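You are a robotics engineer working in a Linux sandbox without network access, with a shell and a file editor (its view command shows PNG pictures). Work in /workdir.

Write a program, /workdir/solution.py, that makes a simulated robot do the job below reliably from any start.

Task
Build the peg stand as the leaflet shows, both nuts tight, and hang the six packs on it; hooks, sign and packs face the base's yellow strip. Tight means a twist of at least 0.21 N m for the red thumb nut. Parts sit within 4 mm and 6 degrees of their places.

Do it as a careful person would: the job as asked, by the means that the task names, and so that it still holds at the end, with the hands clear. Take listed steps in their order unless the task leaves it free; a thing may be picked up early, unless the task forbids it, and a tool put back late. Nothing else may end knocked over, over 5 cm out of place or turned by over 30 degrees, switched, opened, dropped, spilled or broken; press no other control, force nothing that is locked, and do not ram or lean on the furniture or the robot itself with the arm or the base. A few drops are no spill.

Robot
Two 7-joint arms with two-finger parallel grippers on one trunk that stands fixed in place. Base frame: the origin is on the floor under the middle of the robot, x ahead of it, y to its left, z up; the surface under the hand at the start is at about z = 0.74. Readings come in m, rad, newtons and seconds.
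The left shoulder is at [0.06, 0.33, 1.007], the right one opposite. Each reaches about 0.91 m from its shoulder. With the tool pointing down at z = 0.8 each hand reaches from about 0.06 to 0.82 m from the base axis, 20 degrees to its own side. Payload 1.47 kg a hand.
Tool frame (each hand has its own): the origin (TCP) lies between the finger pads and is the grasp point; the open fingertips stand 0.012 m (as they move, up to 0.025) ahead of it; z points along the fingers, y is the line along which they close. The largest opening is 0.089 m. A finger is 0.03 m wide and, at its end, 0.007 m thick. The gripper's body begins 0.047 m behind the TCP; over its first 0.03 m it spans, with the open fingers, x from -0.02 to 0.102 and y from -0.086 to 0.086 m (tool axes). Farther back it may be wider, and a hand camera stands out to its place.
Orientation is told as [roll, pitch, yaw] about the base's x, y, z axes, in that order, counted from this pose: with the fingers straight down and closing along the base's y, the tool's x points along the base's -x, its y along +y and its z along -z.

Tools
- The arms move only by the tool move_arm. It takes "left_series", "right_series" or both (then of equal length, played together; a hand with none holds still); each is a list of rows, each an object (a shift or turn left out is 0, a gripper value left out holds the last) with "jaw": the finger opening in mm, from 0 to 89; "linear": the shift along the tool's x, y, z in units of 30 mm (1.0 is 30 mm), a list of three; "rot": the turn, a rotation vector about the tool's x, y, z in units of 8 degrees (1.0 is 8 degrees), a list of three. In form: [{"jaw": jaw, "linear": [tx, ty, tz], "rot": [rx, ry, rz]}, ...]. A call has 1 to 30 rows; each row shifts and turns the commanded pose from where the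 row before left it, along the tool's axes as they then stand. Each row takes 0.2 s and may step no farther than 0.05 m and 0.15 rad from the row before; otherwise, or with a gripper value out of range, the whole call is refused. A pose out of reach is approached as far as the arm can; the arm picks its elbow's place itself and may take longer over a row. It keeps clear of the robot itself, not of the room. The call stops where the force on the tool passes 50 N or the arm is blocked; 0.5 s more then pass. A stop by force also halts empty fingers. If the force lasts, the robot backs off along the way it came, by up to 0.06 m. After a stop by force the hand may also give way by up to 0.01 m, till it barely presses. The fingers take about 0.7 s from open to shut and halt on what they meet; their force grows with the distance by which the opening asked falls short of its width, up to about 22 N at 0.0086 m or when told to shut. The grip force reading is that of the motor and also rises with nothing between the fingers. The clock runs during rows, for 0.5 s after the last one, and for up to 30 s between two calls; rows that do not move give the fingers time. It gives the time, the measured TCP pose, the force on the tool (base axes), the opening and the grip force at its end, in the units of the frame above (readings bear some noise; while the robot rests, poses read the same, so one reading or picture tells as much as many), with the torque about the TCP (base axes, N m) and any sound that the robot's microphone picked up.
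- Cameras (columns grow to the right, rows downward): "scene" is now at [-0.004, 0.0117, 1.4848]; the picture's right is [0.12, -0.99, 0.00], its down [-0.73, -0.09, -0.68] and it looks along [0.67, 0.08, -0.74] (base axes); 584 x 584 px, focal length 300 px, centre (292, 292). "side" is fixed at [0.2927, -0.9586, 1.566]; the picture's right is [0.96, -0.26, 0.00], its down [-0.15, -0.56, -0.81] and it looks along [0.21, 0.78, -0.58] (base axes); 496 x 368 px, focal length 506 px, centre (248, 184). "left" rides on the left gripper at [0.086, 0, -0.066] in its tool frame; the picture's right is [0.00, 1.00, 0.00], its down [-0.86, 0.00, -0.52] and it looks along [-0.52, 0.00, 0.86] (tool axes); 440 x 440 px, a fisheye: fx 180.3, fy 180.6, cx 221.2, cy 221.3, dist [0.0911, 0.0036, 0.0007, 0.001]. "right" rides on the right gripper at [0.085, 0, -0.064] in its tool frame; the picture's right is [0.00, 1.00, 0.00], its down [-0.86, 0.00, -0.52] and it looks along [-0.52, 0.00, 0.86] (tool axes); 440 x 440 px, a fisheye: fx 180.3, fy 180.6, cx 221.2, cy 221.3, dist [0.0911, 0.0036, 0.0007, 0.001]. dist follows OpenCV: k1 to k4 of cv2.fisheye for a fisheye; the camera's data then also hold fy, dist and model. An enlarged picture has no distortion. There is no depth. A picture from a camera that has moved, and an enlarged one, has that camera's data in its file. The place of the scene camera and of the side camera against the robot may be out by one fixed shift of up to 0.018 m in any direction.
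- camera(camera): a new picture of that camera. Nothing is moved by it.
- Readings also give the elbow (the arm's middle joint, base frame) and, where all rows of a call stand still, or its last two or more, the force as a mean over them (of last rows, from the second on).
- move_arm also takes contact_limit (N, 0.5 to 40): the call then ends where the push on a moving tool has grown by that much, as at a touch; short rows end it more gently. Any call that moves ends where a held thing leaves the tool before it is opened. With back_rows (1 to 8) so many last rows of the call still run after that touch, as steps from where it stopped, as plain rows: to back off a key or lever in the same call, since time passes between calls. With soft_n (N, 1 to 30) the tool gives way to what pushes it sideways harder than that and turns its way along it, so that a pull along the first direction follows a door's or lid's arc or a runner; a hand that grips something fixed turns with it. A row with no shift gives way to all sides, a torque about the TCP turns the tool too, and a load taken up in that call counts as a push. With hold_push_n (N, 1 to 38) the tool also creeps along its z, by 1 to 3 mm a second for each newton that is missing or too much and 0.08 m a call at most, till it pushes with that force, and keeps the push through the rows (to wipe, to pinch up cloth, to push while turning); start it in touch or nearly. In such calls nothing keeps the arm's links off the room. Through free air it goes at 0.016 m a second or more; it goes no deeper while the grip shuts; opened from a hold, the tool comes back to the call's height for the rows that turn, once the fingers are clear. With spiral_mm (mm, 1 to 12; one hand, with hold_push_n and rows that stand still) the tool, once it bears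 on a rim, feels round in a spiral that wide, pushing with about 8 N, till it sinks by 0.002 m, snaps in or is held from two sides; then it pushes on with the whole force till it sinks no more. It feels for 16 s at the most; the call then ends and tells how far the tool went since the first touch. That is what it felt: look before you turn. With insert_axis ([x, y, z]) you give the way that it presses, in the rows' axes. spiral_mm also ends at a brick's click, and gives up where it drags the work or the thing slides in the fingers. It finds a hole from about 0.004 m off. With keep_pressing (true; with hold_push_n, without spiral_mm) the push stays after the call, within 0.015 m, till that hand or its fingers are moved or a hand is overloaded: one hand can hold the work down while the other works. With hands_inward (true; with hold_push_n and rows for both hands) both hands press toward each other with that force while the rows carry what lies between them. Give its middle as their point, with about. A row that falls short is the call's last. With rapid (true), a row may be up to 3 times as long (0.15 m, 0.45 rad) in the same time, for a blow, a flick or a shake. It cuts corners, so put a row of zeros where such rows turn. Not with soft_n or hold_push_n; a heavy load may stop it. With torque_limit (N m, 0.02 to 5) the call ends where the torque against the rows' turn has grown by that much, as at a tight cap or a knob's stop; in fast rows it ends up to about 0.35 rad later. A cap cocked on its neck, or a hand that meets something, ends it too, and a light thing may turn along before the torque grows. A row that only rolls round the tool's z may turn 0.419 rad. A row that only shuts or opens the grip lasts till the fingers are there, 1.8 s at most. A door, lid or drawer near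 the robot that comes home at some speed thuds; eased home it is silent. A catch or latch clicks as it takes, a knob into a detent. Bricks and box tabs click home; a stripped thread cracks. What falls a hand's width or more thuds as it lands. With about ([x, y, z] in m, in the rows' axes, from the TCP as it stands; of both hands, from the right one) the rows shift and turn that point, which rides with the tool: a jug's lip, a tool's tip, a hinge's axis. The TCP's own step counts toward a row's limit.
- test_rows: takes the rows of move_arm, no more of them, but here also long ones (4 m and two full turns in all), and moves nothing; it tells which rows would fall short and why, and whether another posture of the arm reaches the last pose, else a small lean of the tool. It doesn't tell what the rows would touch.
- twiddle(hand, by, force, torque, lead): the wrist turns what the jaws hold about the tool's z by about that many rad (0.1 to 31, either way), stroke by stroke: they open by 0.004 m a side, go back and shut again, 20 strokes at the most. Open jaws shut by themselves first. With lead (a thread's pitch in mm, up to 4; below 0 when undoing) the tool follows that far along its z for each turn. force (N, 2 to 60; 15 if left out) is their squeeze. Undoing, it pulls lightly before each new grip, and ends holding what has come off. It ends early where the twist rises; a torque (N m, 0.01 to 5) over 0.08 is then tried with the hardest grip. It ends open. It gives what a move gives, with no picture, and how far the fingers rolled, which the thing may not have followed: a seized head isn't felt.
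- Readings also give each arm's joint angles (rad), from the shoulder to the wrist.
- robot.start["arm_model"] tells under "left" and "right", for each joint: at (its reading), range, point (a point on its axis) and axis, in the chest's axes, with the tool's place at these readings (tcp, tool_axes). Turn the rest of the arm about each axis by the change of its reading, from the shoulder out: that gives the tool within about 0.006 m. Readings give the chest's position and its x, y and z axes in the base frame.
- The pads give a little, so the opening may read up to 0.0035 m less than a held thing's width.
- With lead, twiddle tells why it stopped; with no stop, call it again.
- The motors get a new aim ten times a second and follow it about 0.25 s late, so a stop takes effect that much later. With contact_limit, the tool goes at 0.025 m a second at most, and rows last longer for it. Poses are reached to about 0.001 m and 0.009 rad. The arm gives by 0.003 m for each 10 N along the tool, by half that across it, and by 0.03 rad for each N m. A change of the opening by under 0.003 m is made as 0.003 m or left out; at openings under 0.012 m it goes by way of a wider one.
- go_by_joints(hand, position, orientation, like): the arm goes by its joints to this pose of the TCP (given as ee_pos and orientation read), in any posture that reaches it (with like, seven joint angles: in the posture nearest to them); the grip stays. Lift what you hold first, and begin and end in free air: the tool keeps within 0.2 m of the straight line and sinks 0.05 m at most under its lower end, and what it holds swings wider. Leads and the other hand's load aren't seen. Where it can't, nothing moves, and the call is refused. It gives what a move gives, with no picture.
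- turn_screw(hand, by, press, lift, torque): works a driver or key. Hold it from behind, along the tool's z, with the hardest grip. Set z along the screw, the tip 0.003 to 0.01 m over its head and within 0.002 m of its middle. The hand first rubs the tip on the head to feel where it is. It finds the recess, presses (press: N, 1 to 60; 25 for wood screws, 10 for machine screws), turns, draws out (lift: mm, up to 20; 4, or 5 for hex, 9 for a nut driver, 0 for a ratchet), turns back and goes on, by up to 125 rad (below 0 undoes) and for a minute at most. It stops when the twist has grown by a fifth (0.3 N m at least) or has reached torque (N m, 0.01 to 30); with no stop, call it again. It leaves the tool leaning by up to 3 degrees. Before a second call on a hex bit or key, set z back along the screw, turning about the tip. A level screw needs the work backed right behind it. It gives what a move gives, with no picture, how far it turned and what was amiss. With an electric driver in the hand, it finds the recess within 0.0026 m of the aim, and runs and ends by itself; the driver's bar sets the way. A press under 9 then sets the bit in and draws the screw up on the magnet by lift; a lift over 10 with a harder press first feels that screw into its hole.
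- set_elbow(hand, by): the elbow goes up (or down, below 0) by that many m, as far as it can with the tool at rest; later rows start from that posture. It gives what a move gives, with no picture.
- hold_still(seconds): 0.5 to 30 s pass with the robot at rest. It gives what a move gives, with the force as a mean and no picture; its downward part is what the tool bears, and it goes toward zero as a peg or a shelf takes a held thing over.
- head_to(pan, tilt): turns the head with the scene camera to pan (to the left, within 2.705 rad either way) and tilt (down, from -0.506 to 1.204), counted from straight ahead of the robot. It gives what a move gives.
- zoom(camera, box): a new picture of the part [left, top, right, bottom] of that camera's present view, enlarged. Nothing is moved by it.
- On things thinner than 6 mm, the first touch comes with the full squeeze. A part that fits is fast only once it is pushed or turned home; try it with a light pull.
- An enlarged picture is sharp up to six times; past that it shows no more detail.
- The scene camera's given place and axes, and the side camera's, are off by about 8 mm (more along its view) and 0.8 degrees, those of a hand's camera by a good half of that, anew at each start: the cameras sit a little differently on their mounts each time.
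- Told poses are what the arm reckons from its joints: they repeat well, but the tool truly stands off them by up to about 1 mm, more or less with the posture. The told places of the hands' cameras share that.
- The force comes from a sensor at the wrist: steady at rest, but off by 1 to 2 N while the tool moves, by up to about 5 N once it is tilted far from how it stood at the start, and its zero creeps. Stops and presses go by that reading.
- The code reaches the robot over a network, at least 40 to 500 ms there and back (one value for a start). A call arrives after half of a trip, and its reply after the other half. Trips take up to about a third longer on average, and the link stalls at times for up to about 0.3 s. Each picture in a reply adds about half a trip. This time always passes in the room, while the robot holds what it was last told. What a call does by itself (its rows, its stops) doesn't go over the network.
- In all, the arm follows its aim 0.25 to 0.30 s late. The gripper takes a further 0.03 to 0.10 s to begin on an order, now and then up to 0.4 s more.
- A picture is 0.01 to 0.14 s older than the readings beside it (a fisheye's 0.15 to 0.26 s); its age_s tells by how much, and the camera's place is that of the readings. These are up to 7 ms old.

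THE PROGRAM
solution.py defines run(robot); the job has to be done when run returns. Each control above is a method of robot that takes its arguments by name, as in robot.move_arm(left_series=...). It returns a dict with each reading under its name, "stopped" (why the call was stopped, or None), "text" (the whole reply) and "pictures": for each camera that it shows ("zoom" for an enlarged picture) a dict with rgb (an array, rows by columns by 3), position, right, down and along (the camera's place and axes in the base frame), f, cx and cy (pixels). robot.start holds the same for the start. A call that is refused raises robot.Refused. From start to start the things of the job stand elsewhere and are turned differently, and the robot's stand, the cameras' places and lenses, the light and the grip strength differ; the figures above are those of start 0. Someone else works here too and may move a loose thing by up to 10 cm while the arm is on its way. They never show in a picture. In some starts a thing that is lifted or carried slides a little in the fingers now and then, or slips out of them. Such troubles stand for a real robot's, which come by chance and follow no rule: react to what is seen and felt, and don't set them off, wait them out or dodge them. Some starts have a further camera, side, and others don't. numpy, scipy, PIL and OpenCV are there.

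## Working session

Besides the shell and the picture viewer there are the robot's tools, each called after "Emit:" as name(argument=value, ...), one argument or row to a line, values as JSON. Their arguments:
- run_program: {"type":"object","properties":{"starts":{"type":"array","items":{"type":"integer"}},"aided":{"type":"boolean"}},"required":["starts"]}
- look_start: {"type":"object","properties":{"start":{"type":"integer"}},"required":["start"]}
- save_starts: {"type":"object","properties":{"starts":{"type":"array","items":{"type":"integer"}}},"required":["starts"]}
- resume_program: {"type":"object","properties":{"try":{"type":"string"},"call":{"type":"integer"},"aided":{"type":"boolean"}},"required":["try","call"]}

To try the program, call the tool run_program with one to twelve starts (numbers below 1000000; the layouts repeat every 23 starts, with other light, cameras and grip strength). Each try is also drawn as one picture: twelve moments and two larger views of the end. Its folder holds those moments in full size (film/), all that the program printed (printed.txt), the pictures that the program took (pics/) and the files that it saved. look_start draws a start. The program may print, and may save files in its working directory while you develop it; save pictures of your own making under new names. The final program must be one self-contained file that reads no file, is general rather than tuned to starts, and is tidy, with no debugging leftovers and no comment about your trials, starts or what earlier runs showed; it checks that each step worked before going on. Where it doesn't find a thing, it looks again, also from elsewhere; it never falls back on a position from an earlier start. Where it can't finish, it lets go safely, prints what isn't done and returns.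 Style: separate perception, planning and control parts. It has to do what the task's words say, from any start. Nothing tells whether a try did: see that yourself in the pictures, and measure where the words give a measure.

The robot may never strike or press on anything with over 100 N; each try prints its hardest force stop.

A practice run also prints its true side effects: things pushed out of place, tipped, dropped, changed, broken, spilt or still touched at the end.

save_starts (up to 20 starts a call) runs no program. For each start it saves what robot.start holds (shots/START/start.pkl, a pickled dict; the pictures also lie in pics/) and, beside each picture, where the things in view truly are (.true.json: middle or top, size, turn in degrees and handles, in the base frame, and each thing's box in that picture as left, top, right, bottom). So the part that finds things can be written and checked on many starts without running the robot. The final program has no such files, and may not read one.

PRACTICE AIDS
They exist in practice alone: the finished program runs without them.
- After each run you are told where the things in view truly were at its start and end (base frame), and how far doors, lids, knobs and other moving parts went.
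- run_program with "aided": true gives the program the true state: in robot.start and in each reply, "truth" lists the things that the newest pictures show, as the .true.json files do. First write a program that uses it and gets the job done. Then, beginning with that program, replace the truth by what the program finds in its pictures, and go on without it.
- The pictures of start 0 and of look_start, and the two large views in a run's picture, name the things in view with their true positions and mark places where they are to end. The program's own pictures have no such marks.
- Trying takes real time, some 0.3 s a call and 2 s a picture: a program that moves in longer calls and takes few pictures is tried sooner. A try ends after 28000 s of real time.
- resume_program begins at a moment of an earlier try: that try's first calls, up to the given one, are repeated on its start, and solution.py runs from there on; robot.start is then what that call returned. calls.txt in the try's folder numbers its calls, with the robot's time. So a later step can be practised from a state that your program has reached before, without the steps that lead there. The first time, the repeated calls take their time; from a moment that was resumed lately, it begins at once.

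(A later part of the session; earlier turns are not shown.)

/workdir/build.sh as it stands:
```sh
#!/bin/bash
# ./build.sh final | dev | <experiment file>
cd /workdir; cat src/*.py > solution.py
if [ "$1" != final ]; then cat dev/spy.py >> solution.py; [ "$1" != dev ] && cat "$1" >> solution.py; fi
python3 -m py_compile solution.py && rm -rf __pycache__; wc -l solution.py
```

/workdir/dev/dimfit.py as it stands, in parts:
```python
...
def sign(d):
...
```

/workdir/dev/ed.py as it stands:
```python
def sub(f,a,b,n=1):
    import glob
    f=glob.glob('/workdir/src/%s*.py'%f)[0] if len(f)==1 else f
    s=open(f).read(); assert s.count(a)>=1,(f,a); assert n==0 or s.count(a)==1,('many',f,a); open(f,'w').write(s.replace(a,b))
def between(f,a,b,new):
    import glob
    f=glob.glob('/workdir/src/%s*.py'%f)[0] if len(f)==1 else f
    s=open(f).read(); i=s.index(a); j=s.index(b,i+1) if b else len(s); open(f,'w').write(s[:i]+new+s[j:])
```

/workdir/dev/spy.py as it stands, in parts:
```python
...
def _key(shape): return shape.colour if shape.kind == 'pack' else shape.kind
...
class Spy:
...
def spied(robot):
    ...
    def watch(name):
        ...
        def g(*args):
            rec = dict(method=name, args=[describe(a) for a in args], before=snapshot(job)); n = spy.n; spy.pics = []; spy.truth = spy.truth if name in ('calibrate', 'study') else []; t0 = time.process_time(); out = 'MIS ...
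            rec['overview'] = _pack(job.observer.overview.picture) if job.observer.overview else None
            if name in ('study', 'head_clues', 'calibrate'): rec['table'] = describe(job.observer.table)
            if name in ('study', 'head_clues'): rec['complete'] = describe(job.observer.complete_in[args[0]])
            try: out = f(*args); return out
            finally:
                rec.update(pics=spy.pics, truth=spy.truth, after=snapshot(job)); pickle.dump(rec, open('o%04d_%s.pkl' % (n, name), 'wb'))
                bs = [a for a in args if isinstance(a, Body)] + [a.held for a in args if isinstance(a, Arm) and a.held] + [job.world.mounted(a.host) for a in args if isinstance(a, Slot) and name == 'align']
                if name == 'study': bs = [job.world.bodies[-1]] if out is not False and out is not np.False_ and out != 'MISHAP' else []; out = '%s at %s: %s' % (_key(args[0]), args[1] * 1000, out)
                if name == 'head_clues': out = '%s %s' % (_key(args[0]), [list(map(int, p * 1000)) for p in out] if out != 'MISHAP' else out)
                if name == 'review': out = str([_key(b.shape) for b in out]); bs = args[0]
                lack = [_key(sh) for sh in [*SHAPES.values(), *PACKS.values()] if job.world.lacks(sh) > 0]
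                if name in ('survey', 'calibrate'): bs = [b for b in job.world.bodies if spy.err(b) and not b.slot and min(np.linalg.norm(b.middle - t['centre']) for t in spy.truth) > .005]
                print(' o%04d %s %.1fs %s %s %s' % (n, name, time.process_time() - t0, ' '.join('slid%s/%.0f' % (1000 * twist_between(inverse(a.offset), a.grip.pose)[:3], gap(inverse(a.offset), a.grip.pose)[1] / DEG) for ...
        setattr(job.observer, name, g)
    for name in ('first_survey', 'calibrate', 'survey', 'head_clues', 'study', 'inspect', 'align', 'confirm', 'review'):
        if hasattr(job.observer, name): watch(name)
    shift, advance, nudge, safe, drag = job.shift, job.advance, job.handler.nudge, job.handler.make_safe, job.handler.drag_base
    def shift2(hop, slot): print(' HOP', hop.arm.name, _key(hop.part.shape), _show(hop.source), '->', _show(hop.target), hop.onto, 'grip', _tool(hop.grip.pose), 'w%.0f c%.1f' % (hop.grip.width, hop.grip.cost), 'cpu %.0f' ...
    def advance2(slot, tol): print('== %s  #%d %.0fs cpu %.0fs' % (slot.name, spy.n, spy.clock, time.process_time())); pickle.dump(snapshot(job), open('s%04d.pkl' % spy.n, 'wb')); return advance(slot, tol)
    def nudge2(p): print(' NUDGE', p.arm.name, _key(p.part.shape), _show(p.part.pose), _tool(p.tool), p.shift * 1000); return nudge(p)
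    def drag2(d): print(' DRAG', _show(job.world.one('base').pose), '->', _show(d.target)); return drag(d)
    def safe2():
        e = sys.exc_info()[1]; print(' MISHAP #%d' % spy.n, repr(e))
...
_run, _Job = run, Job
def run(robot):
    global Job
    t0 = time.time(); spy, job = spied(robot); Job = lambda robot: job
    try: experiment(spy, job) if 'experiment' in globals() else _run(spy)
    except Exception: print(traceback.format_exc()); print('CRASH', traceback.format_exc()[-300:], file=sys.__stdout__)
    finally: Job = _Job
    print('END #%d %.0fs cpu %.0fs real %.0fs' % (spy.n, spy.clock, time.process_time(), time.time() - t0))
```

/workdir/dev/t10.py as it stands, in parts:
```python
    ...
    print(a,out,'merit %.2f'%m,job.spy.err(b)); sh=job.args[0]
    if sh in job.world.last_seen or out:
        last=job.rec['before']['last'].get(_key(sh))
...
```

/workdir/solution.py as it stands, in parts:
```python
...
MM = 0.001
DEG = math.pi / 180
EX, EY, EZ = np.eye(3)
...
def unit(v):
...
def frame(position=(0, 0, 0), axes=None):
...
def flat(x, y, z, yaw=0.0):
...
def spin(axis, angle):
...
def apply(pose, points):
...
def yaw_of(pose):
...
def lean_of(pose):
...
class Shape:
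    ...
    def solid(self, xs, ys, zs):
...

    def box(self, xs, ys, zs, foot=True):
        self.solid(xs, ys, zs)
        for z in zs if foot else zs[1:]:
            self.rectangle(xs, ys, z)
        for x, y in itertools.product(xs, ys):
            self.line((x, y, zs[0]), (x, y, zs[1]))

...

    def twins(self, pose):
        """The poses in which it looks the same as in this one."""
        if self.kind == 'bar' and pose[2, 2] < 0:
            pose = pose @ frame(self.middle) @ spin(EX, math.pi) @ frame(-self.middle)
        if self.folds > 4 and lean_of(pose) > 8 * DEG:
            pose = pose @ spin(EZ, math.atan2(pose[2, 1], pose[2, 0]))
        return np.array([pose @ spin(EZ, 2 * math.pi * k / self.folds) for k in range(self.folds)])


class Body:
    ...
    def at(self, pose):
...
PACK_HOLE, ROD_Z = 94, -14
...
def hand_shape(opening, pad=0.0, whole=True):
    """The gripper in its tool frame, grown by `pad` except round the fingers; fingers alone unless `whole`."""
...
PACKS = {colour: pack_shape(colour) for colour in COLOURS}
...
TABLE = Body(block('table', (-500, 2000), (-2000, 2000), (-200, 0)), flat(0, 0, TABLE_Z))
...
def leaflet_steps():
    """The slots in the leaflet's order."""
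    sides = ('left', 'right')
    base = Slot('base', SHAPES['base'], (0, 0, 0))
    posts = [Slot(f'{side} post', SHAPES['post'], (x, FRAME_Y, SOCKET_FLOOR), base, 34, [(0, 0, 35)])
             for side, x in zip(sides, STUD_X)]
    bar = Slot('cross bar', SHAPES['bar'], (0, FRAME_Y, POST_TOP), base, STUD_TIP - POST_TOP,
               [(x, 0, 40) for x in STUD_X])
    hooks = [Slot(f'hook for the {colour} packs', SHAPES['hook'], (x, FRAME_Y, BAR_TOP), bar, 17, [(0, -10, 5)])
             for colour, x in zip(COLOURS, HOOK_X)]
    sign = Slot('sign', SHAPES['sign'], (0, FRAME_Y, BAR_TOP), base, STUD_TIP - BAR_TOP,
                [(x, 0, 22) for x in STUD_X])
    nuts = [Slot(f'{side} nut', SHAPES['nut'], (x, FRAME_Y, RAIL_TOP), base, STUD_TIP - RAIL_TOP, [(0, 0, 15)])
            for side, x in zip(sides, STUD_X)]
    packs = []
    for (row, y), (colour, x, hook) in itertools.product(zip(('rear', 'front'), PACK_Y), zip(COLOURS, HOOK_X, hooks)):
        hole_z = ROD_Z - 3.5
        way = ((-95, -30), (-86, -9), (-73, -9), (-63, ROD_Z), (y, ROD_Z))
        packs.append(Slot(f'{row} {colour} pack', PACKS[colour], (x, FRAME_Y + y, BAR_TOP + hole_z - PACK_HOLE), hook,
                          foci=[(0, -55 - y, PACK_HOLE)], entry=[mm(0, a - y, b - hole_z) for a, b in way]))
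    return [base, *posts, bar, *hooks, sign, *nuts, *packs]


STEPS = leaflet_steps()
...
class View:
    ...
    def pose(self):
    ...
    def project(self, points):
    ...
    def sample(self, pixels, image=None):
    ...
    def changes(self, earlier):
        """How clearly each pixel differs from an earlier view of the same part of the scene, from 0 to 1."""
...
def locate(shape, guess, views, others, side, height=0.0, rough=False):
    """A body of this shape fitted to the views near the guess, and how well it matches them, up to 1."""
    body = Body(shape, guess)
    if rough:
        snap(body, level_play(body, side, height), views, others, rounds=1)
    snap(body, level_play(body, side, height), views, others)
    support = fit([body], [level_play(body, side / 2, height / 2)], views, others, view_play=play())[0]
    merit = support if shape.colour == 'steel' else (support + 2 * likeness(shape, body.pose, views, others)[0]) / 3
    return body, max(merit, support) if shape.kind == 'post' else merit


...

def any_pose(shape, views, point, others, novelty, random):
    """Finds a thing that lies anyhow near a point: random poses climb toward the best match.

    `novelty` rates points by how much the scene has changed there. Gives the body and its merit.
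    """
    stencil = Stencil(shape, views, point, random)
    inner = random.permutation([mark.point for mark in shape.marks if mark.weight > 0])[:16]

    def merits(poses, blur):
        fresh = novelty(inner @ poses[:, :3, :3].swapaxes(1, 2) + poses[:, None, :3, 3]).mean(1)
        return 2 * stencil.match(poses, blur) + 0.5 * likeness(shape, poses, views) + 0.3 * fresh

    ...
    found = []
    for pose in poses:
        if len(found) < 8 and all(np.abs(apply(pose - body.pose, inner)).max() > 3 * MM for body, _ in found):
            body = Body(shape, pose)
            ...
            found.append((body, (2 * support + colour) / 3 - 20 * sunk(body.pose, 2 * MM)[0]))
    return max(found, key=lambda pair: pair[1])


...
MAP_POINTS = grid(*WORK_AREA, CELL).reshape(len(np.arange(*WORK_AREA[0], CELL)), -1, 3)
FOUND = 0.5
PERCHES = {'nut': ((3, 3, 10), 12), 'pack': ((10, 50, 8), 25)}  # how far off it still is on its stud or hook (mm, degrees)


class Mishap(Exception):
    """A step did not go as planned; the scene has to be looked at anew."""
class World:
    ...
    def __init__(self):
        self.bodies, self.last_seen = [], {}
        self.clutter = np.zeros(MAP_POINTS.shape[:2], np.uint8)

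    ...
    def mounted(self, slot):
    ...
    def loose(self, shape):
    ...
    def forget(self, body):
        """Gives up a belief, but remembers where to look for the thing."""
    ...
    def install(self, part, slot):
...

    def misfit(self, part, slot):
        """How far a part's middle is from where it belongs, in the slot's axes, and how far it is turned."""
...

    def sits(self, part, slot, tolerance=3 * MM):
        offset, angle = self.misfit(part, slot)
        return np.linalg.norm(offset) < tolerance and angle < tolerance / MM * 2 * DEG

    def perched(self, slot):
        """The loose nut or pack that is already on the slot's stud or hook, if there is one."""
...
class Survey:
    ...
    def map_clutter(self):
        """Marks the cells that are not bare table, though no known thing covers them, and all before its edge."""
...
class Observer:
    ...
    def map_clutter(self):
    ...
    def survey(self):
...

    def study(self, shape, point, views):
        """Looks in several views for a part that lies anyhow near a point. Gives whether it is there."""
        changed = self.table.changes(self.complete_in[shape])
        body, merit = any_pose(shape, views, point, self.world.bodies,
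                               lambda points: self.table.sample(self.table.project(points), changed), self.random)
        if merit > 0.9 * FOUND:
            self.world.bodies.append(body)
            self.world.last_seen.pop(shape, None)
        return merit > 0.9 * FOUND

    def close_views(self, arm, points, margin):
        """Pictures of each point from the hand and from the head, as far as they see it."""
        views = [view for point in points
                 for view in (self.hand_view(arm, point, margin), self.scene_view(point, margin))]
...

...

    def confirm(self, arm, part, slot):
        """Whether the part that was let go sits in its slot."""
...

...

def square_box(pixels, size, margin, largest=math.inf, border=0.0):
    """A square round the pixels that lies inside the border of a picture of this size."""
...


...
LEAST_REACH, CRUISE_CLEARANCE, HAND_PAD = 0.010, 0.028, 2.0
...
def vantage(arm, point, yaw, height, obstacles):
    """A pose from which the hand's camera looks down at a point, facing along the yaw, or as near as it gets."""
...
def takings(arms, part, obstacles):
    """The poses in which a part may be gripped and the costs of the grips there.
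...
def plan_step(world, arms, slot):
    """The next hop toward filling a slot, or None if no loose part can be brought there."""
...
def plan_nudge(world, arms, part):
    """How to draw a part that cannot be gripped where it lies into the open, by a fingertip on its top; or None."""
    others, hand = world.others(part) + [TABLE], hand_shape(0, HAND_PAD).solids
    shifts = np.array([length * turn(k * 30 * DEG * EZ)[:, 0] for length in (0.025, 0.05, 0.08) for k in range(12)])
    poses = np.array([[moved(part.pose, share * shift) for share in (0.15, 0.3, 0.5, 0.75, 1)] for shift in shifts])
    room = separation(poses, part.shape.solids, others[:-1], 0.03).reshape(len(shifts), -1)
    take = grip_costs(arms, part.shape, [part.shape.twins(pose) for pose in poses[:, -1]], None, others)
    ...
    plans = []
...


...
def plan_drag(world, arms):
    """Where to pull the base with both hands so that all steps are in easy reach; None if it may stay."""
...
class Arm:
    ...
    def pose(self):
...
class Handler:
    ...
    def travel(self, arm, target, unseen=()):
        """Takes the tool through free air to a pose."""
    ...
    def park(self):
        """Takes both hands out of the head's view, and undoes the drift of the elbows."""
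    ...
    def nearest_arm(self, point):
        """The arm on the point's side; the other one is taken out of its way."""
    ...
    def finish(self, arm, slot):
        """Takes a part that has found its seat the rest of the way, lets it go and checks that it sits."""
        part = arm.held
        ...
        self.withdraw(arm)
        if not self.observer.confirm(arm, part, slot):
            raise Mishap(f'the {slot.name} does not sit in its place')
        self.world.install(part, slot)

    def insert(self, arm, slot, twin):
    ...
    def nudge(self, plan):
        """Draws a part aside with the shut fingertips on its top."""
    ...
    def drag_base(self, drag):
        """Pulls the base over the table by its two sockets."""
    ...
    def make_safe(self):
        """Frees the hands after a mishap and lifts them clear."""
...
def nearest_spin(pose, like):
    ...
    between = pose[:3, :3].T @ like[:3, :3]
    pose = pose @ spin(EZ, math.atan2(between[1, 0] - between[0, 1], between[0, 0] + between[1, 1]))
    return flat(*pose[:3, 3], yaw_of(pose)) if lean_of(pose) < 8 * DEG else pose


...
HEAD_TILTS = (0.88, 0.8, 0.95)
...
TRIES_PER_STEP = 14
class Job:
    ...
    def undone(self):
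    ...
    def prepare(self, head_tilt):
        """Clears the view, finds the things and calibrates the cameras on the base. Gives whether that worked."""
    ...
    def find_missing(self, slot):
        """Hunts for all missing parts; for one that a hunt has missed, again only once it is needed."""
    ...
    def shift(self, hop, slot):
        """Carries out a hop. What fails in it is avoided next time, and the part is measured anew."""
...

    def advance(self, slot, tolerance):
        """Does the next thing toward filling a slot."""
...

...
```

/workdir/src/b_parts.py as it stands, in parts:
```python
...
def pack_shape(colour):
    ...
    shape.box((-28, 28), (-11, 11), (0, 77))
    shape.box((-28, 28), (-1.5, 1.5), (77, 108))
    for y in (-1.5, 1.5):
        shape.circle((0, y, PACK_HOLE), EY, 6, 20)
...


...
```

```bash
cd /workdir && cat > /tmp/e1.py <<'EOF'
exec(open('dev/ed.py').read())
sub('a','''    def twins(self, pose):''','''    def levelled(self, pose):
        """The pose set level about the middle, if the thing is round and lies nearly flat on either face."""
        if self.folds <= 4 or abs(pose[2, 2]) < math.cos(15 * DEG):
            return pose
        up = np.sign(pose[2, 2]) * EZ
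        y = unit(np.cross(up, pose[:3, 0]))
        return frame(apply(pose, self.middle), np.column_stack([np.cross(y, up), y, up])) @ frame(-self.middle)

    def twins(self, pose):''')
sub('a',"if self.folds > 4 and lean_of(pose) > 8 * DEG:","if self.folds > 4 and abs(pose[2, 2]) < 0.99:")
sub('c','''    return body, max(merit, support) if shape.kind == 'post' else merit''','''    return body.at(shape.levelled(body.pose)), max(merit, support) if shape.kind == 'post' else merit''')
sub('c','''def any_pose(shape, views, point, others, novelty, random):''','''def any_pose(shape, views, point, others, novelty, random, guesses=()):''')
sub('c','''    `novelty` rates points by how much the scene has changed there. Gives the body and its merit.''','''    `novelty` rates points by how much the scene has changed there, and the guesses are tried as well.
    Gives the body and its merit.''')
sub('c','''    for pose in poses:
        if len(found) < 8 and''','''    for pose in [*guesses, *poses]:
        if len(found) < 8 and''')
sub('c','''    return max(found, key=lambda pair: pair[1])
''','''    body, merit = max(found, key=lambda pair: pair[1])
    return body.at(shape.levelled(body.pose)), merit
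''')
sub('h','''    pose = pose @ spin(EZ, math.atan2(between[1, 0] - between[0, 1], between[0, 0] + between[1, 1]))
    return flat(*pose[:3, 3], yaw_of(pose)) if lean_of(pose) < 8 * DEG else pose
''','''    return pose @ spin(EZ, math.atan2(between[1, 0] - between[0, 1], between[0, 0] + between[1, 1]))
''')
sub('b',"hole_z = ROD_Z - 3.5","hole_z = ROD_Z - 2.5")
between('e','''    def study(self''','''    def close_views''','''    def study(self, shape, point, views):
        """Looks in several views for a part that lies anyhow near a point. Gives whether it is there."""
        changed, others = self.table.changes(self.complete_in[shape]), self.world.bodies
        last = self.world.last_seen.get(shape)
        guesses = [locate(shape, last.pose, views, others, 10, 4)[0].pose] if last else []
        body, merit = any_pose(shape, views, point, others,
                               lambda points: self.table.sample(self.table.project(points), changed), self.random, guesses)
        if merit > 0.9 * FOUND:
            self.world.bodies.append(body)
            self.world.last_seen.pop(shape, None)
        return merit > 0.9 * FOUND

''')
between('e','''    def confirm(self''','''def square_box''','''    def seen_in(self, arm, part, slot):
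        """The part as it is seen at its slot, and how well it matches there."""
        goal = self.world.goal(slot)
        views = self.close_views(arm, [apply(goal, part.shape.middle)], min(part.shape.radius + 0.015, 0.16))
        side, height = (1.5, 8) if part.kind == 'nut' else (6, 2)
        return locate(part.shape, goal, views, self.world.others(part), side, height)


''')
sub('h','''        if not self.observer.confirm(arm, part, slot):
            raise Mishap(f'the {slot.name} does not sit in its place')
        self.world.install(part, slot)
''','''        seen, merit = self.observer.seen_in(arm, part, slot)
        if merit < 0.9 * FOUND:
            raise Mishap(f'the {slot.name} is not to be seen in its place')
        part.pose = seen.pose
        if self.world.sits(part, slot):
            self.world.install(part, slot)
''')
sub('h','''"""Takes a part that has found its seat the rest of the way, lets it go and checks that it sits."""''','''"""Takes a part that has found its seat the rest of the way, lets it go and measures how it sits."""''')
sub('d','''    def sits(self, part, slot, tolerance=3 * MM):
        offset, angle = self.misfit(part, slot)
        return np.linalg.norm(offset) < tolerance and angle < tolerance / MM * 2 * DEG
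''','''    def sits(self, part, slot):
        """Whether a part is in its place; heights count less, as the seat sets them and they are seen worst."""
        offset, angle = self.misfit(part, slot)
        return np.linalg.norm(offset * (1, 1, 0.7)) < self.tolerance and angle < self.tolerance / MM * 1.7 * DEG
''')
sub('d','''        self.bodies, self.last_seen = [], {}
''','''        self.bodies, self.last_seen, self.tolerance = [], {}, TOLERANCE
''')
sub('d','''FOUND = 0.5
''','''FOUND = 0.5
TOLERANCE = 2.8 * MM
''')
sub('d','''    def misfit(self''','''    def straighten(self):
        """Takes all mounted parts to be in their exact places again."""
        for slot in STEPS[1:]:
            if part := self.mounted(slot):
                self.install(part, slot)

    def misfit(self''')
between('h','''    def advance(self''','''def run(robot)''','''    def advance(self, slot):
        """Does the next thing toward filling a slot."""
        world, arms = self.world, self.rig.arms
        world.straighten()
        for part in world.loose(slot.shape):
            if part.kind != 'nut' and world.sits(part, slot):
                return world.install(part, slot)
        if slot is STEPS[1]:
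            self.observer.map_clutter()
            if drag := plan_drag(world, arms):
                return self.shift(drag.clearing, slot) if drag.clearing else self.handler.drag_base(drag)
        if hop := plan_step(world, arms, slot):
            return self.shift(hop, slot)
        for part in world.loose(slot.shape):
            if part is not world.perched(slot) and (nudge := plan_nudge(world, arms, part)):
                nudge.arm.failures.append(nudge.tool)
                return self.handler.nudge(nudge)
        for part in world.loose(slot.shape):
            world.forget(part)
        raise Mishap(f'no part for the {slot.name} is found within reach')

    def fill(self, slot):
        """Works on a slot until its part sits in it, asking a little less of its seat each time."""
        for attempt in range(TRIES_PER_STEP):
            self.world.tolerance = TOLERANCE + min(0.25 * attempt, 1.5) * MM
            try:
                self.find_missing(slot)
                self.advance(slot)
            except Exception as mishap:
                print(f'{slot.name}: {mishap}')
                self.handler.make_safe()
            self.handler.park()
            self.observer.survey()
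            if self.world.mounted(slot):
                return
        raise Mishap(f'the {slot.name} could not be fitted')

    def review(self, slots):
        """Looks once more at the packs on one hook, and mends what later steps have clearly disturbed."""
        world, hook = self.world, self.world.mounted(slots[0].host)
        arm = self.handler.nearest_arm(hook.position)
        aim = apply(hook.pose, (0, -0.04, -0.04))
        with contextlib.suppress(Mishap):
            self.handler.travel(arm, vantage(arm, aim, yaw_of(hook.pose) + 90 * DEG, 0.12, world.bodies))
        world.tolerance = 4 * MM
        for slot in slots:
            part = world.mounted(slot)
            seen, merit = self.observer.seen_in(arm, part, slot)
            if merit < 0.4 * FOUND:
                part.slot = None
                world.forget(part)
            elif merit > FOUND and not world.sits(seen, slot):
                part.pose, part.slot = seen.pose, None
        for slot in self.undone():
            self.handler.park()
            self.fill(slot)

    def run(self):
        if not any(self.prepare(tilt) for tilt in HEAD_TILTS):
            raise Mishap('the base is not to be found')
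        for slot in STEPS[1:]:
            self.fill(slot)
        for pack in PACKS.values():
            self.review([slot for slot in STEPS if slot.shape is pack])
        self.handler.park()


''')
sub('f','''    """How to draw a part that cannot be gripped where it lies into the open, by a fingertip on its top; or None."""
    others, hand = world.others(part) + [TABLE], hand_shape(0, HAND_PAD).solids
''','''    """How to draw a part that cannot be gripped where it lies into the open, by a fingertip on its top; or None."""
    others, hand = world.others(part) + [TABLE], hand_shape(0, HAND_PAD).solids
    if takings(arms, part, others)[1].min() < 2:
        return None
''')
# spy
sub('dev/spy.py',"'align', 'confirm', 'review'):","'align', 'seen_in'):")
sub('dev/spy.py',"""                if name == 'review': out = str([_key(b.shape) for b in out]); bs = args[0]
""","""                if name == 'seen_in' and out != 'MISHAP': o, a = job.world.misfit(out[0], args[2]); bs = [out[0]]; out = '%s m%.2f off%s/%.0f %s' % (args[2].name[:10], out[1], o * 1000, a / DEG, 'sits' if job.world.sits(out[0], args[2]) else 'OFF')
""")
sub('dev/spy.py',"def advance2(slot, tol):","def advance2(slot):")
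sub('dev/spy.py',"return advance(slot, tol)","return advance(slot)")
EOF
python3 /tmp/e1.py && ./build.sh dev && grep -c "def experiment" solution.py; grep -h " study " runs/025_start30[157]/log.txt | grep -E "green|pink|blue" | cut -c1-150 | head -20; grep -c . dev/env.py
```

```text
2724 solution.py
0
 o0564 study 8.7s green at [521.7  54.3 800.9]: False lack ['green'] 
 o0577 study 8.6s green at [538.3  58.8 750. ]: False lack ['green'] 
 o0589 study 8.5s green at [659.1  66.7 750. ]: False lack ['green'] 
 o0601 study 8.8s green at [434.9  53.2 750. ]: False lack ['green'] 
 o0631 study 8.7s green at [474.9 -14.5 740. ]: False lack ['green'] 
 o0644 study 8.6s green at [540.7 -16.7 740. ]: False lack ['green'] 
 o0686 study 8.5s green at [521.7  54.3 800.9]: True  green e[-0.   0.4  1.3] a-0 t1/1
 o0721 study 8.8s green at [521.7  53.7 801.7]: True  green e[ 0.5  2.1 -7.4] a1 t2/1
 o0805 study 6.7s pink at [609.2  53.6 801.7]: False lack ['pink'] 
 o0818 study 6.6s pink at [667.9  60.4 750. ]: False lack ['pink'] 
 o0838 study 6.6s pink at [611.3 -13.6 740. ]: False lack ['pink'] 
 o0851 study 6.5s pink at [715.7 -30.6 740. ]: False lack ['pink'] 
 o0902 study 6.1s pink at [609.2  53.6 801.7]: False lack ['pink'] 
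 o0915 study 6.0s pink at [667.9  60.6 750. ]: False lack ['pink'] 
 o0936 study 6.2s pink at [610.5 -12.  740. ]: False lack ['pink'] 
 o0949 study 6.2s pink at [714.8 -30.2 740. ]: False lack ['pink'] 
 o1000 study 6.4s pink at [609.2  53.6 801.7]: True  pink e[0.5 1.1 1.3] a0 t2/2
 o1034 study 6.2s pink at [608.7  53.2 799.8]: False lack ['pink'] 
 o1047 study 6.2s pink at [666.2  59.2 750. ]: False lack ['pink'] 
 o1067 study 6.2s pink at [608.1 -12.9 740. ]: False lack ['pink'] 
17
```

```bash
cd /workdir && sed -i 's/if sh in job.world.last_seen or out:/if 0:/' dev/t10.py && python3 dev/t10.py 25:301/564 25:301/721 25:301/805 25:301/902 25:301/1034 25:301/577 2>&1 | tail; cat dev/env.py
```

```text
25:301/564 False merit 0.44 green e[ 1.9  0.8 -7.7] a-0 t4/1
25:301/721 False merit 0.44 green e[ 0.5  2.  -7.4] a1 t2/1
25:301/805 False merit 0.44 pink e[-0.4  1.9  1. ] a0 t2/2
25:301/902 False merit 0.38 pink e[ 5.1  1.1 -9.1] a-93 t90/2
25:301/1034 False merit 0.44 pink e[0.2 1.3 0.7] a0 t1/1
25:301/577 False merit 0.34 green e[ -2.6   0.4 -41.5] a-179 t6/1
import sys; sys.path.insert(0,'/workdir')
import glob as _g, json, pickle, time
for _f in sorted(_g.glob('/workdir/src/*.py')): exec(compile(open(_f).read(),_f,'exec'))
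from mont import mont
np.set_printoptions(precision=3, suppress=True, linewidth=200)
def show(p): return '%s rv %s' % ((p[:3, 3] * 1000).round(1), (rotvec(p) / DEG).round(1))
def truth(s):
    T={}
    for f in _g.glob(f'/workdir/shots/{s}/pics/*.true.json'):
        for t in json.load(open(f))['things']: T[(t['name'],tuple(t['centre']))]=t
    return list(T.values())
def draw(v, bodies, k=2):
    im = cv2.resize(np.ascontiguousarray(v.rgb[..., ::-1]), None, fx=k, fy=k, interpolation=cv2.INTER_CUBIC)
    for b in bodies:
        for p in Outline(b, v, [c for c in bodies if c is not b]).pixels:
            cv2.circle(im, tuple(int(round(((c + .5) * k - .5) * 16)) for c in p), 8, (255, 0, 255), -1, cv2.LINE_AA, 4)
    return im
```

View /tmp/a.png

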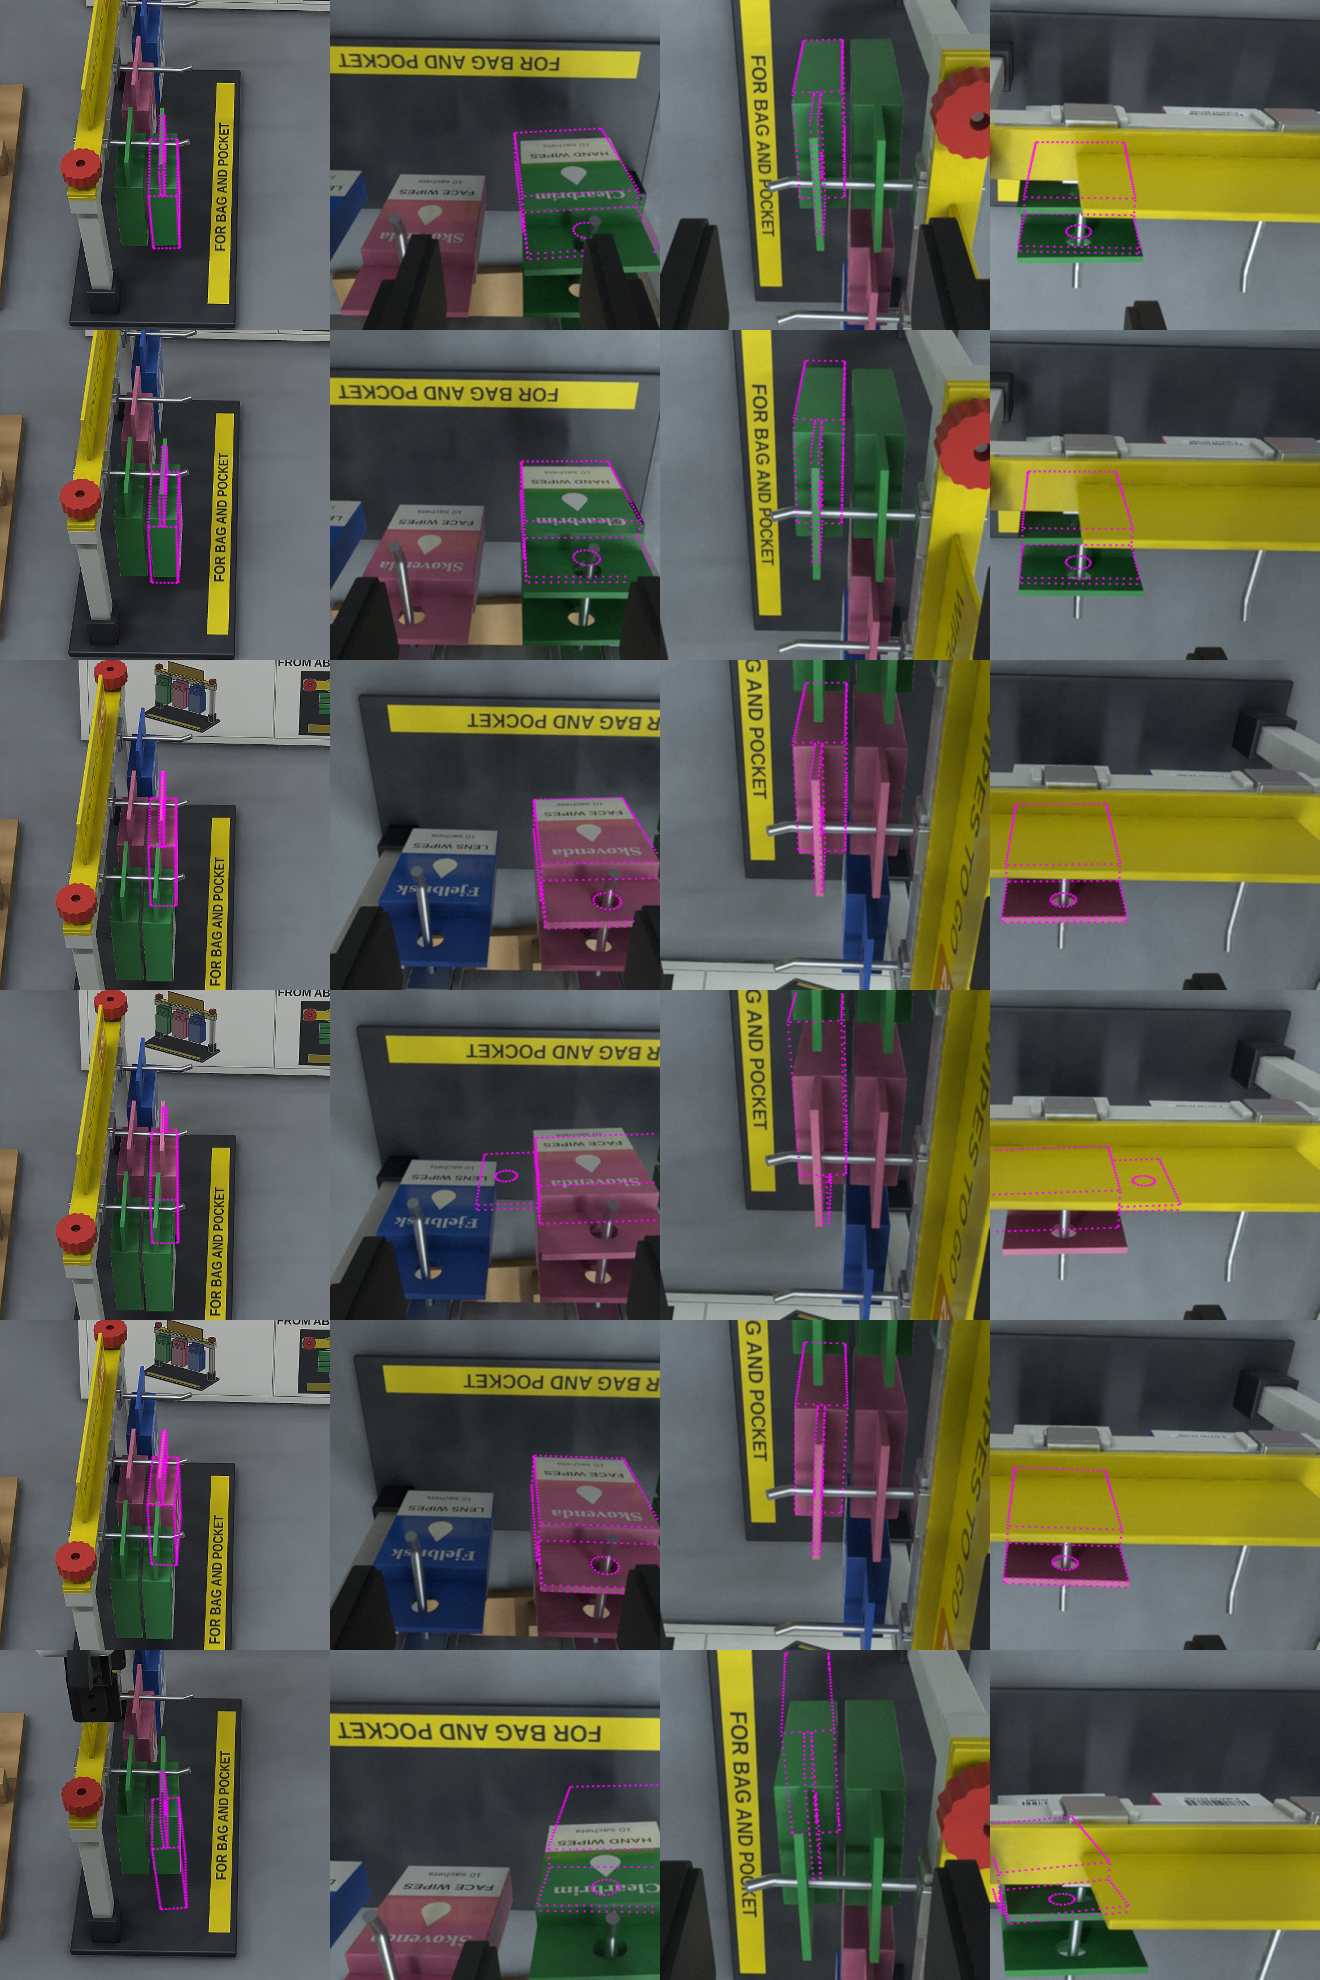

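```bash
cd /workdir && cat > /tmp/e1.py <<'EOF'
exec(open('dev/ed.py').read())
sub('a','''    def box(self, xs, ys, zs, foot=True):
        self.solid(xs, ys, zs)
        for z in''','''    def box(self, xs, ys, zs, foot=True):
        self.solid(xs, ys, zs)
        self.edges(xs, ys, zs, foot)

    def edges(self, xs, ys, zs, foot=True):
        for z in''')
sub('b','''    shape.box((-28, 28), (-1.5, 1.5), (77, 108))
''','''    shape.edges((-28, 28), (-1.5, 1.5), (77, 108))
    for xs, zs in (((-28, -6), (77, 108)), ((6, 28), (77, 108)), ((-9, 9), (77, 88)), ((-9, 9), (100, 108))):
        shape.solid(xs, (-1.5, 1.5), zs)
''')
EOF
python3 /tmp/e1.py && python3 dev/t10.py 25:301/564 25:301/721 25:301/805 25:301/902 25:301/1034 25:301/577 2>&1 | tail; ./build.sh dev && grep -c "def experiment" solution.py
```

```text
25:301/564 True merit 0.62 green e[1.  1.  0.5] a-0 t2/1
25:301/721 True merit 0.52 green e[0.5 1.5 2.8] a0 t1/1
25:301/805 True merit 0.54 pink e[-0.4  1.9  1. ] a0 t2/2
25:301/902 True merit 0.54 pink e[-0.3  1.1  3.3] a0 t2/2
25:301/1034 True merit 0.59 pink e[0.2 1.3 0.7] a0 t1/1
25:301/577 True merit 0.46 green e[0.7 2.3 5.4] a-1 t1/1
2729 solution.py
0
```

Emit:
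run_program(
  starts=[329,331,332,333,334,335],
  aided=true,
)

```text
start 329: the program ran to its end; ended at 2893 s after 1456 calls; force stops 0; side effects: pegs nut on the floor; picture: runs/026_start329/film.png
truly, at the start (base frame, m): peg stand base middle [0.634, -0.045, 0.762], turned -70.0 degrees; white post middle [0.625, 0.305, 0.842], turned -98.0 degrees; white post middle [0.612, 0.216, 0.842], turned -98.0 degrees; cross bar middle [0.407, -0.061, 0.748], turned -83.0 degrees; header sign middle [0.475, -0.023, 0.766], turned -88.0 degrees; peg hook middle [0.518, 0.336, 0.775], turned -98.0 degrees; green hand wipes pack middle [0.487, -0.298, 0.798], turned -103.0 degrees; green hand wipes pack middle [0.59, -0.418, 0.798], turned -108.0 degrees; peg hook middle [0.509, 0.277, 0.775], turned -98.0 degrees; pink face wipes pack middle [0.464, -0.385, 0.798], turned -103.0 degrees; pink face wipes pack middle [0.55, -0.315, 0.798], turned -108.0 degrees; peg hook middle [0.501, 0.218, 0.775], turned -98.0 degrees; blue lens wipes pack middle [0.613, -0.331, 0.798], turned -103.0 degrees; blue lens wipes pack middle [0.527, -0.402, 0.798], turned -108.0 degrees; red thumb nut middle [0.713, 0.296, 0.748], turned 47.0 degrees; red thumb nut middle [0.738, 0.152, 0.748], turned -93.0 degrees
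truly, at the end (base frame, m): peg stand base middle [0.609, -0.025, 0.762], turned -93.0 degrees; white post middle [0.643, -0.157, 0.841], turned -3.0 degrees; white post middle [0.655, 0.103, 0.84], turned -93.0 degrees; cross bar middle [0.65, -0.028, 0.903], turned -92.0 degrees; header sign middle [0.65, -0.028, 0.937], turned -92.0 degrees; peg hook middle [0.616, -0.106, 0.904], turned -92.0 degrees; green hand wipes pack middle [0.487, -0.298, 0.798], turned -103.0 degrees; green hand wipes pack middle [0.59, -0.418, 0.798], turned -108.0 degrees; peg hook middle [0.62, -0.026, 0.904], turned -92.0 degrees; pink face wipes pack middle [0.464, -0.385, 0.798], turned -103.0 degrees; pink face wipes pack middle [0.55, -0.315, 0.798], turned -108.0 degrees; peg hook middle [0.623, 0.053, 0.904], turned -92.0 degrees; blue lens wipes pack middle [0.613, -0.331, 0.798], turned -103.0 degrees; blue lens wipes pack middle [0.527, -0.402, 0.798], turned -108.0 degrees; red thumb nut middle [0.655, 0.103, 0.927], turned 32.0 degrees; red thumb nut middle [0.618, 0.209, 0.014], turned -143.0 degrees

start 331: the program ran to its end; ended at 5404 s after 2104 calls; force stops 0; side effects: none; picture: runs/026_start331/film.png
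truly, at the start (base frame, m): peg stand base middle [0.551, 0.085, 0.762], turned -75.0 degrees; white post middle [0.56, 0.41, 0.842], turned -90.0 degrees; white post middle [0.56, 0.32, 0.842], turned -90.0 degrees; cross bar middle [0.297, 0.054, 0.748], turned 96.0 degrees; header sign middle [0.392, 0.069, 0.766], turned -88.0 degrees; peg hook middle [0.45, 0.425, 0.775], turned -90.0 degrees; green hand wipes pack middle [0.442, -0.199, 0.798], turned -73.0 degrees; green hand wipes pack middle [0.592, -0.251, 0.798], turned -78.0 degrees; peg hook middle [0.45, 0.365, 0.775], turned -90.0 degrees; pink face wipes pack middle [0.466, -0.286, 0.798], turned -73.0 degrees; pink face wipes pack middle [0.505, -0.182, 0.798], turned -78.0 degrees; peg hook middle [0.45, 0.305, 0.775], turned -90.0 degrees; blue lens wipes pack middle [0.568, -0.164, 0.798], turned -73.0 degrees; blue lens wipes pack middle [0.529, -0.268, 0.798], turned -78.0 degrees; red thumb nut middle [0.318, 0.289, 0.754], turned 88.0 degrees; red thumb nut middle [0.403, 0.503, 0.748], turned 60.0 degrees
truly, at the end (base frame, m): peg stand base middle [0.538, 0.128, 0.762], turned -75.0 degrees; white post middle [0.61, 0.014, 0.841], turned 15.0 degrees; white post middle [0.541, 0.264, 0.841], turned -75.0 degrees; cross bar middle [0.574, 0.138, 0.903], turned 105.0 degrees; header sign middle [0.575, 0.138, 0.937], turned -75.0 degrees; peg hook middle [0.524, 0.207, 0.903], turned -75.0 degrees; green hand wipes pack middle [0.528, 0.208, 0.855], turned -77.0 degrees; green hand wipes pack middle [0.499, 0.201, 0.854], turned -93.0 degrees; peg hook middle [0.566, 0.052, 0.903], turned -75.0 degrees; pink face wipes pack middle [0.4, 0.058, 0.751], turned -118.0 degrees; pink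 face wipes pack middle [0.545, 0.129, 0.855], turned -69.0 degrees; peg hook middle [0.545, 0.129, 0.904], turned -75.0 degrees; blue lens wipes pack middle [0.57, 0.053, 0.855], turned -77.0 degrees; blue lens wipes pack middle [0.546, 0.047, 0.854], turned -75.0 degrees; red thumb nut middle [0.609, 0.013, 0.927], turned 146.0 degrees; red thumb nut middle [0.54, 0.264, 0.927], turned 110.0 degrees

start 332: the program ran to its end; ended at 1682 s after 931 calls; force stops 0; side effects: none; picture: runs/026_start332/film.png
truly, at the start (base frame, m): peg stand base middle [0.696, 0.053, 0.762], turned -81.0 degrees; white post middle [0.741, 0.403, 0.842], turned -103.0 degrees; white post middle [0.721, 0.316, 0.842], turned -103.0 degrees; cross bar middle [0.445, -0.018, 0.748], turned -94.0 degrees; header sign middle [0.517, 0.054, 0.766], turned -96.0 degrees; peg hook middle [0.637, 0.443, 0.775], turned -103.0 degrees; green hand wipes pack middle [0.559, -0.194, 0.798], turned -102.0 degrees; green hand wipes pack middle [0.662, -0.314, 0.798], turned -107.0 degrees; peg hook middle [0.623, 0.384, 0.775], turned -103.0 degrees; pink face wipes pack middle [0.536, -0.282, 0.798], turned -102.0 degrees; pink face wipes pack middle [0.622, -0.211, 0.798], turned -107.0 degrees; peg hook middle [0.61, 0.326, 0.775], turned -103.0 degrees; blue lens wipes pack middle [0.685, -0.227, 0.798], turned -102.0 degrees; blue lens wipes pack middle [0.599, -0.298, 0.798], turned -107.0 degrees; red thumb nut middle [0.445, 0.348, 0.748], turned -134.0 degrees; red thumb nut middle [0.752, 0.223, 0.748], turned -136.0 degrees
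truly, at the end (base frame, m): peg stand base middle [0.63, 0.052, 0.762], turned -94.0 degrees; white post middle [0.66, -0.081, 0.84], turned -96.0 degrees; white post middle [0.679, 0.179, 0.84], turned -95.0 degrees; cross bar middle [0.669, 0.048, 0.903], turned -94.0 degrees; header sign middle [0.669, 0.048, 0.937], turned -94.0 degrees; peg hook middle [0.633, -0.029, 0.904], turned -94.0 degrees; green hand wipes pack middle [0.627, 0.132, 0.854], turned -96.0 degrees; green hand wipes pack middle [0.652, 0.13, 0.855], turned -94.0 degrees; peg hook middle [0.645, 0.131, 0.904], turned -94.0 degrees; pink face wipes pack middle [0.618, 0.052, 0.854], turned -94.0 degrees; pink face wipes pack middle [0.645, 0.05, 0.855], turned -93.0 degrees; peg hook middle [0.639, 0.05, 0.904], turned -94.0 degrees; blue lens wipes pack middle [0.615, -0.029, 0.854], turned -95.0 degrees; blue lens wipes pack middle [0.637, -0.029, 0.855], turned -95.0 degrees; red thumb nut middle [0.679, 0.179, 0.927], turned -173.0 degrees; red thumb nut middle [0.66, -0.08, 0.927], turned 13.0 degrees

start 333: the program ran to its end; ended at 1366 s after 696 calls; force stops 0; side effects: none; picture: runs/026_start333/film.png
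truly, at the start (base frame, m): peg stand base middle [0.701, 0.036, 0.762], turned -100.0 degrees; white post middle [0.679, 0.396, 0.842], turned -91.0 degrees; white post middle [0.678, 0.306, 0.842], turned -91.0 degrees; cross bar middle [0.46, 0.015, 0.748], turned 85.0 degrees; header sign middle [0.542, 0.073, 0.766], turned -90.0 degrees; peg hook middle [0.569, 0.412, 0.775], turned -91.0 degrees; green hand wipes pack middle [0.623, -0.207, 0.798], turned -115.0 degrees; green hand wipes pack middle [0.697, -0.346, 0.798], turned -120.0 degrees; peg hook middle [0.568, 0.352, 0.775], turned -91.0 degrees; pink face wipes pack middle [0.582, -0.287, 0.798], turned -115.0 degrees; pink face wipes pack middle [0.681, -0.236, 0.798], turned -120.0 degrees; peg hook middle [0.567, 0.292, 0.775], turned -91.0 degrees; blue lens wipes pack middle [0.738, -0.266, 0.798], turned -115.0 degrees; blue lens wipes pack middle [0.64, -0.316, 0.798], turned -120.0 degrees; red thumb nut middle [0.562, 0.459, 0.75], turned 168.0 degrees; red thumb nut middle [0.497, 0.237, 0.748], turned -106.0 degrees
truly, at the end (base frame, m): peg stand base middle [0.608, 0.061, 0.762], turned -100.0 degrees; white post middle [0.67, 0.181, 0.84], turned -102.0 degrees; white post middle [0.623, -0.074, 0.84], turned -11.0 degrees; cross bar middle [0.646, 0.053, 0.903], turned 80.0 degrees; header sign middle [0.646, 0.053, 0.937], turned -101.0 degrees; peg hook middle [0.602, -0.021, 0.904], turned -100.0 degrees; green hand wipes pack middle [0.636, 0.135, 0.855], turned -100.0 degrees; green hand wipes pack middle [0.611, 0.141, 0.854], turned -100.0 degrees; peg hook middle [0.616, 0.058, 0.904], turned -100.0 degrees; pink face wipes pack middle [0.596, 0.062, 0.854], turned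 -100.0 degrees; pink face wipes pack middle [0.622, 0.057, 0.855], turned -100.0 degrees; peg hook middle [0.63, 0.137, 0.904], turned -100.0 degrees; blue lens wipes pack middle [0.581, -0.017, 0.854], turned -101.0 degrees; blue lens wipes pack middle [0.605, -0.021, 0.855], turned -103.0 degrees; red thumb nut middle [0.623, -0.074, 0.927], turned 80.0 degrees; red thumb nut middle [0.67, 0.181, 0.927], turned -135.0 degrees

start 334: the program ran to its end; ended at 2683 s after 1253 calls; force stops 0; side effects: none; picture: runs/026_start334/film.png
truly, at the start (base frame, m): peg stand base middle [0.719, 0.044, 0.762], turned -83.0 degrees; white post middle [0.696, 0.424, 0.842], turned -77.0 degrees; white post middle [0.716, 0.336, 0.842], turned -77.0 degrees; cross bar middle [0.483, 0.014, 0.748], turned -98.0 degrees; header sign middle [0.576, 0.044, 0.766], turned 86.0 degrees; peg hook middle [0.585, 0.414, 0.775], turned -77.0 degrees; green hand wipes pack middle [0.563, -0.211, 0.798], turned -84.0 degrees; green hand wipes pack middle [0.699, -0.29, 0.798], turned -89.0 degrees; peg hook middle [0.598, 0.356, 0.775], turned -77.0 degrees; pink face wipes pack middle [0.57, -0.301, 0.798], turned -84.0 degrees; pink face wipes pack middle [0.628, -0.206, 0.798], turned -89.0 degrees; peg hook middle [0.611, 0.297, 0.775], turned -77.0 degrees; blue lens wipes pack middle [0.692, -0.201, 0.798], turned -84.0 degrees; blue lens wipes pack middle [0.635, -0.296, 0.798], turned -89.0 degrees; red thumb nut middle [0.792, 0.45, 0.748], turned -34.0 degrees; red thumb nut middle [0.471, 0.331, 0.754], turned 100.0 degrees
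truly, at the end (base frame, m): peg stand base middle [0.62, 0.042, 0.762], turned -89.0 degrees; white post middle [0.654, 0.166, 0.875], turned -88.0 degrees; white post middle [0.664, -0.093, 0.858], turned 1.0 degrees; cross bar middle [0.661, 0.032, 0.928], turned -88.0 degrees; header sign middle [0.661, 0.03, 0.963], turned -88.0 degrees; peg hook middle [0.63, 0.031, 0.93], turned -88.0 degrees; green hand wipes pack middle [0.631, 0.111, 0.886], turned -87.0 degrees; green hand wipes pack middle [0.605, 0.11, 0.886], turned -87.0 degrees; peg hook middle [0.628, 0.11, 0.935], turned -88.0 degrees; pink face wipes pack middle [0.609, 0.031, 0.881], turned -89.0 degrees; pink face wipes pack middle [0.633, 0.032, 0.881], turned -91.0 degrees; peg hook middle [0.633, -0.048, 0.925], turned -88.0 degrees; blue lens wipes pack middle [0.638, -0.048, 0.876], turned -87.0 degrees; blue lens wipes pack middle [0.611, -0.049, 0.876], turned -87.0 degrees; red thumb nut middle [0.656, 0.161, 0.961], turned -96.0 degrees; red thumb nut middle [0.667, -0.099, 0.944], turned 48.0 degrees

start 335: the program ran to its end; ended at 1489 s after 677 calls; force stops 0; side effects: none; picture: runs/026_start335/film.png
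truly, at the start (base frame, m): peg stand base middle [0.691, -0.026, 0.762], turned 86.0 degrees; white post middle [0.783, 0.296, 0.842], turned -89.0 degrees; white post middle [0.784, 0.206, 0.842], turned -89.0 degrees; cross bar middle [0.429, -0.085, 0.748], turned -88.0 degrees; header sign middle [0.562, -0.031, 0.766], turned -95.0 degrees; peg hook middle [0.673, 0.31, 0.775], turned -89.0 degrees; green hand wipes pack middle [0.584, -0.259, 0.798], turned -125.0 degrees; green hand wipes pack middle [0.635, -0.409, 0.798], turned -130.0 degrees; peg hook middle [0.673, 0.25, 0.775], turned -89.0 degrees; pink face wipes pack middle [0.53, -0.332, 0.798], turned -125.0 degrees; pink face wipes pack middle [0.636, -0.298, 0.798], turned -130.0 degrees; peg hook middle [0.674, 0.19, 0.775], turned -89.0 degrees; blue lens wipes pack middle [0.688, -0.337, 0.798], turned -125.0 degrees; blue lens wipes pack middle [0.582, -0.37, 0.798], turned -130.0 degrees; red thumb nut middle [0.659, 0.414, 0.748], turned 14.0 degrees; red thumb nut middle [0.46, 0.232, 0.748], turned -172.0 degrees
truly, at the end (base frame, m): peg stand base middle [0.551, -0.028, 0.762], turned 89.0 degrees; white post middle [0.509, -0.158, 0.84], turned -92.0 degrees; white post middle [0.512, 0.103, 0.84], turned -91.0 degrees; cross bar middle [0.511, -0.027, 0.903], turned -91.0 degrees; header sign middle [0.51, -0.027, 0.937], turned 90.0 degrees; peg hook middle [0.542, 0.052, 0.904], turned 89.0 degrees; green hand wipes pack middle [0.561, -0.108, 0.854], turned 90.0 degrees; green hand wipes pack middle [0.536, -0.107, 0.855], turned 90.0 degrees; peg hook middle [0.541, -0.027, 0.904], turned 89.0 degrees; pink face wipes pack middle [0.564, -0.028, 0.854], turned 90.0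 degrees; pink face wipes pack middle [0.538, -0.027, 0.855], turned 90.0 degrees; peg hook middle [0.541, -0.107, 0.904], turned 89.0 degrees; blue lens wipes pack middle [0.564, 0.052, 0.854], turned 90.0 degrees; blue lens wipes pack middle [0.539, 0.052, 0.855], turned 90.0 degrees; red thumb nut middle [0.512, 0.103, 0.927], turned -17.0 degrees; red thumb nut middle [0.509, -0.158, 0.927], turned 135.0 degrees
```

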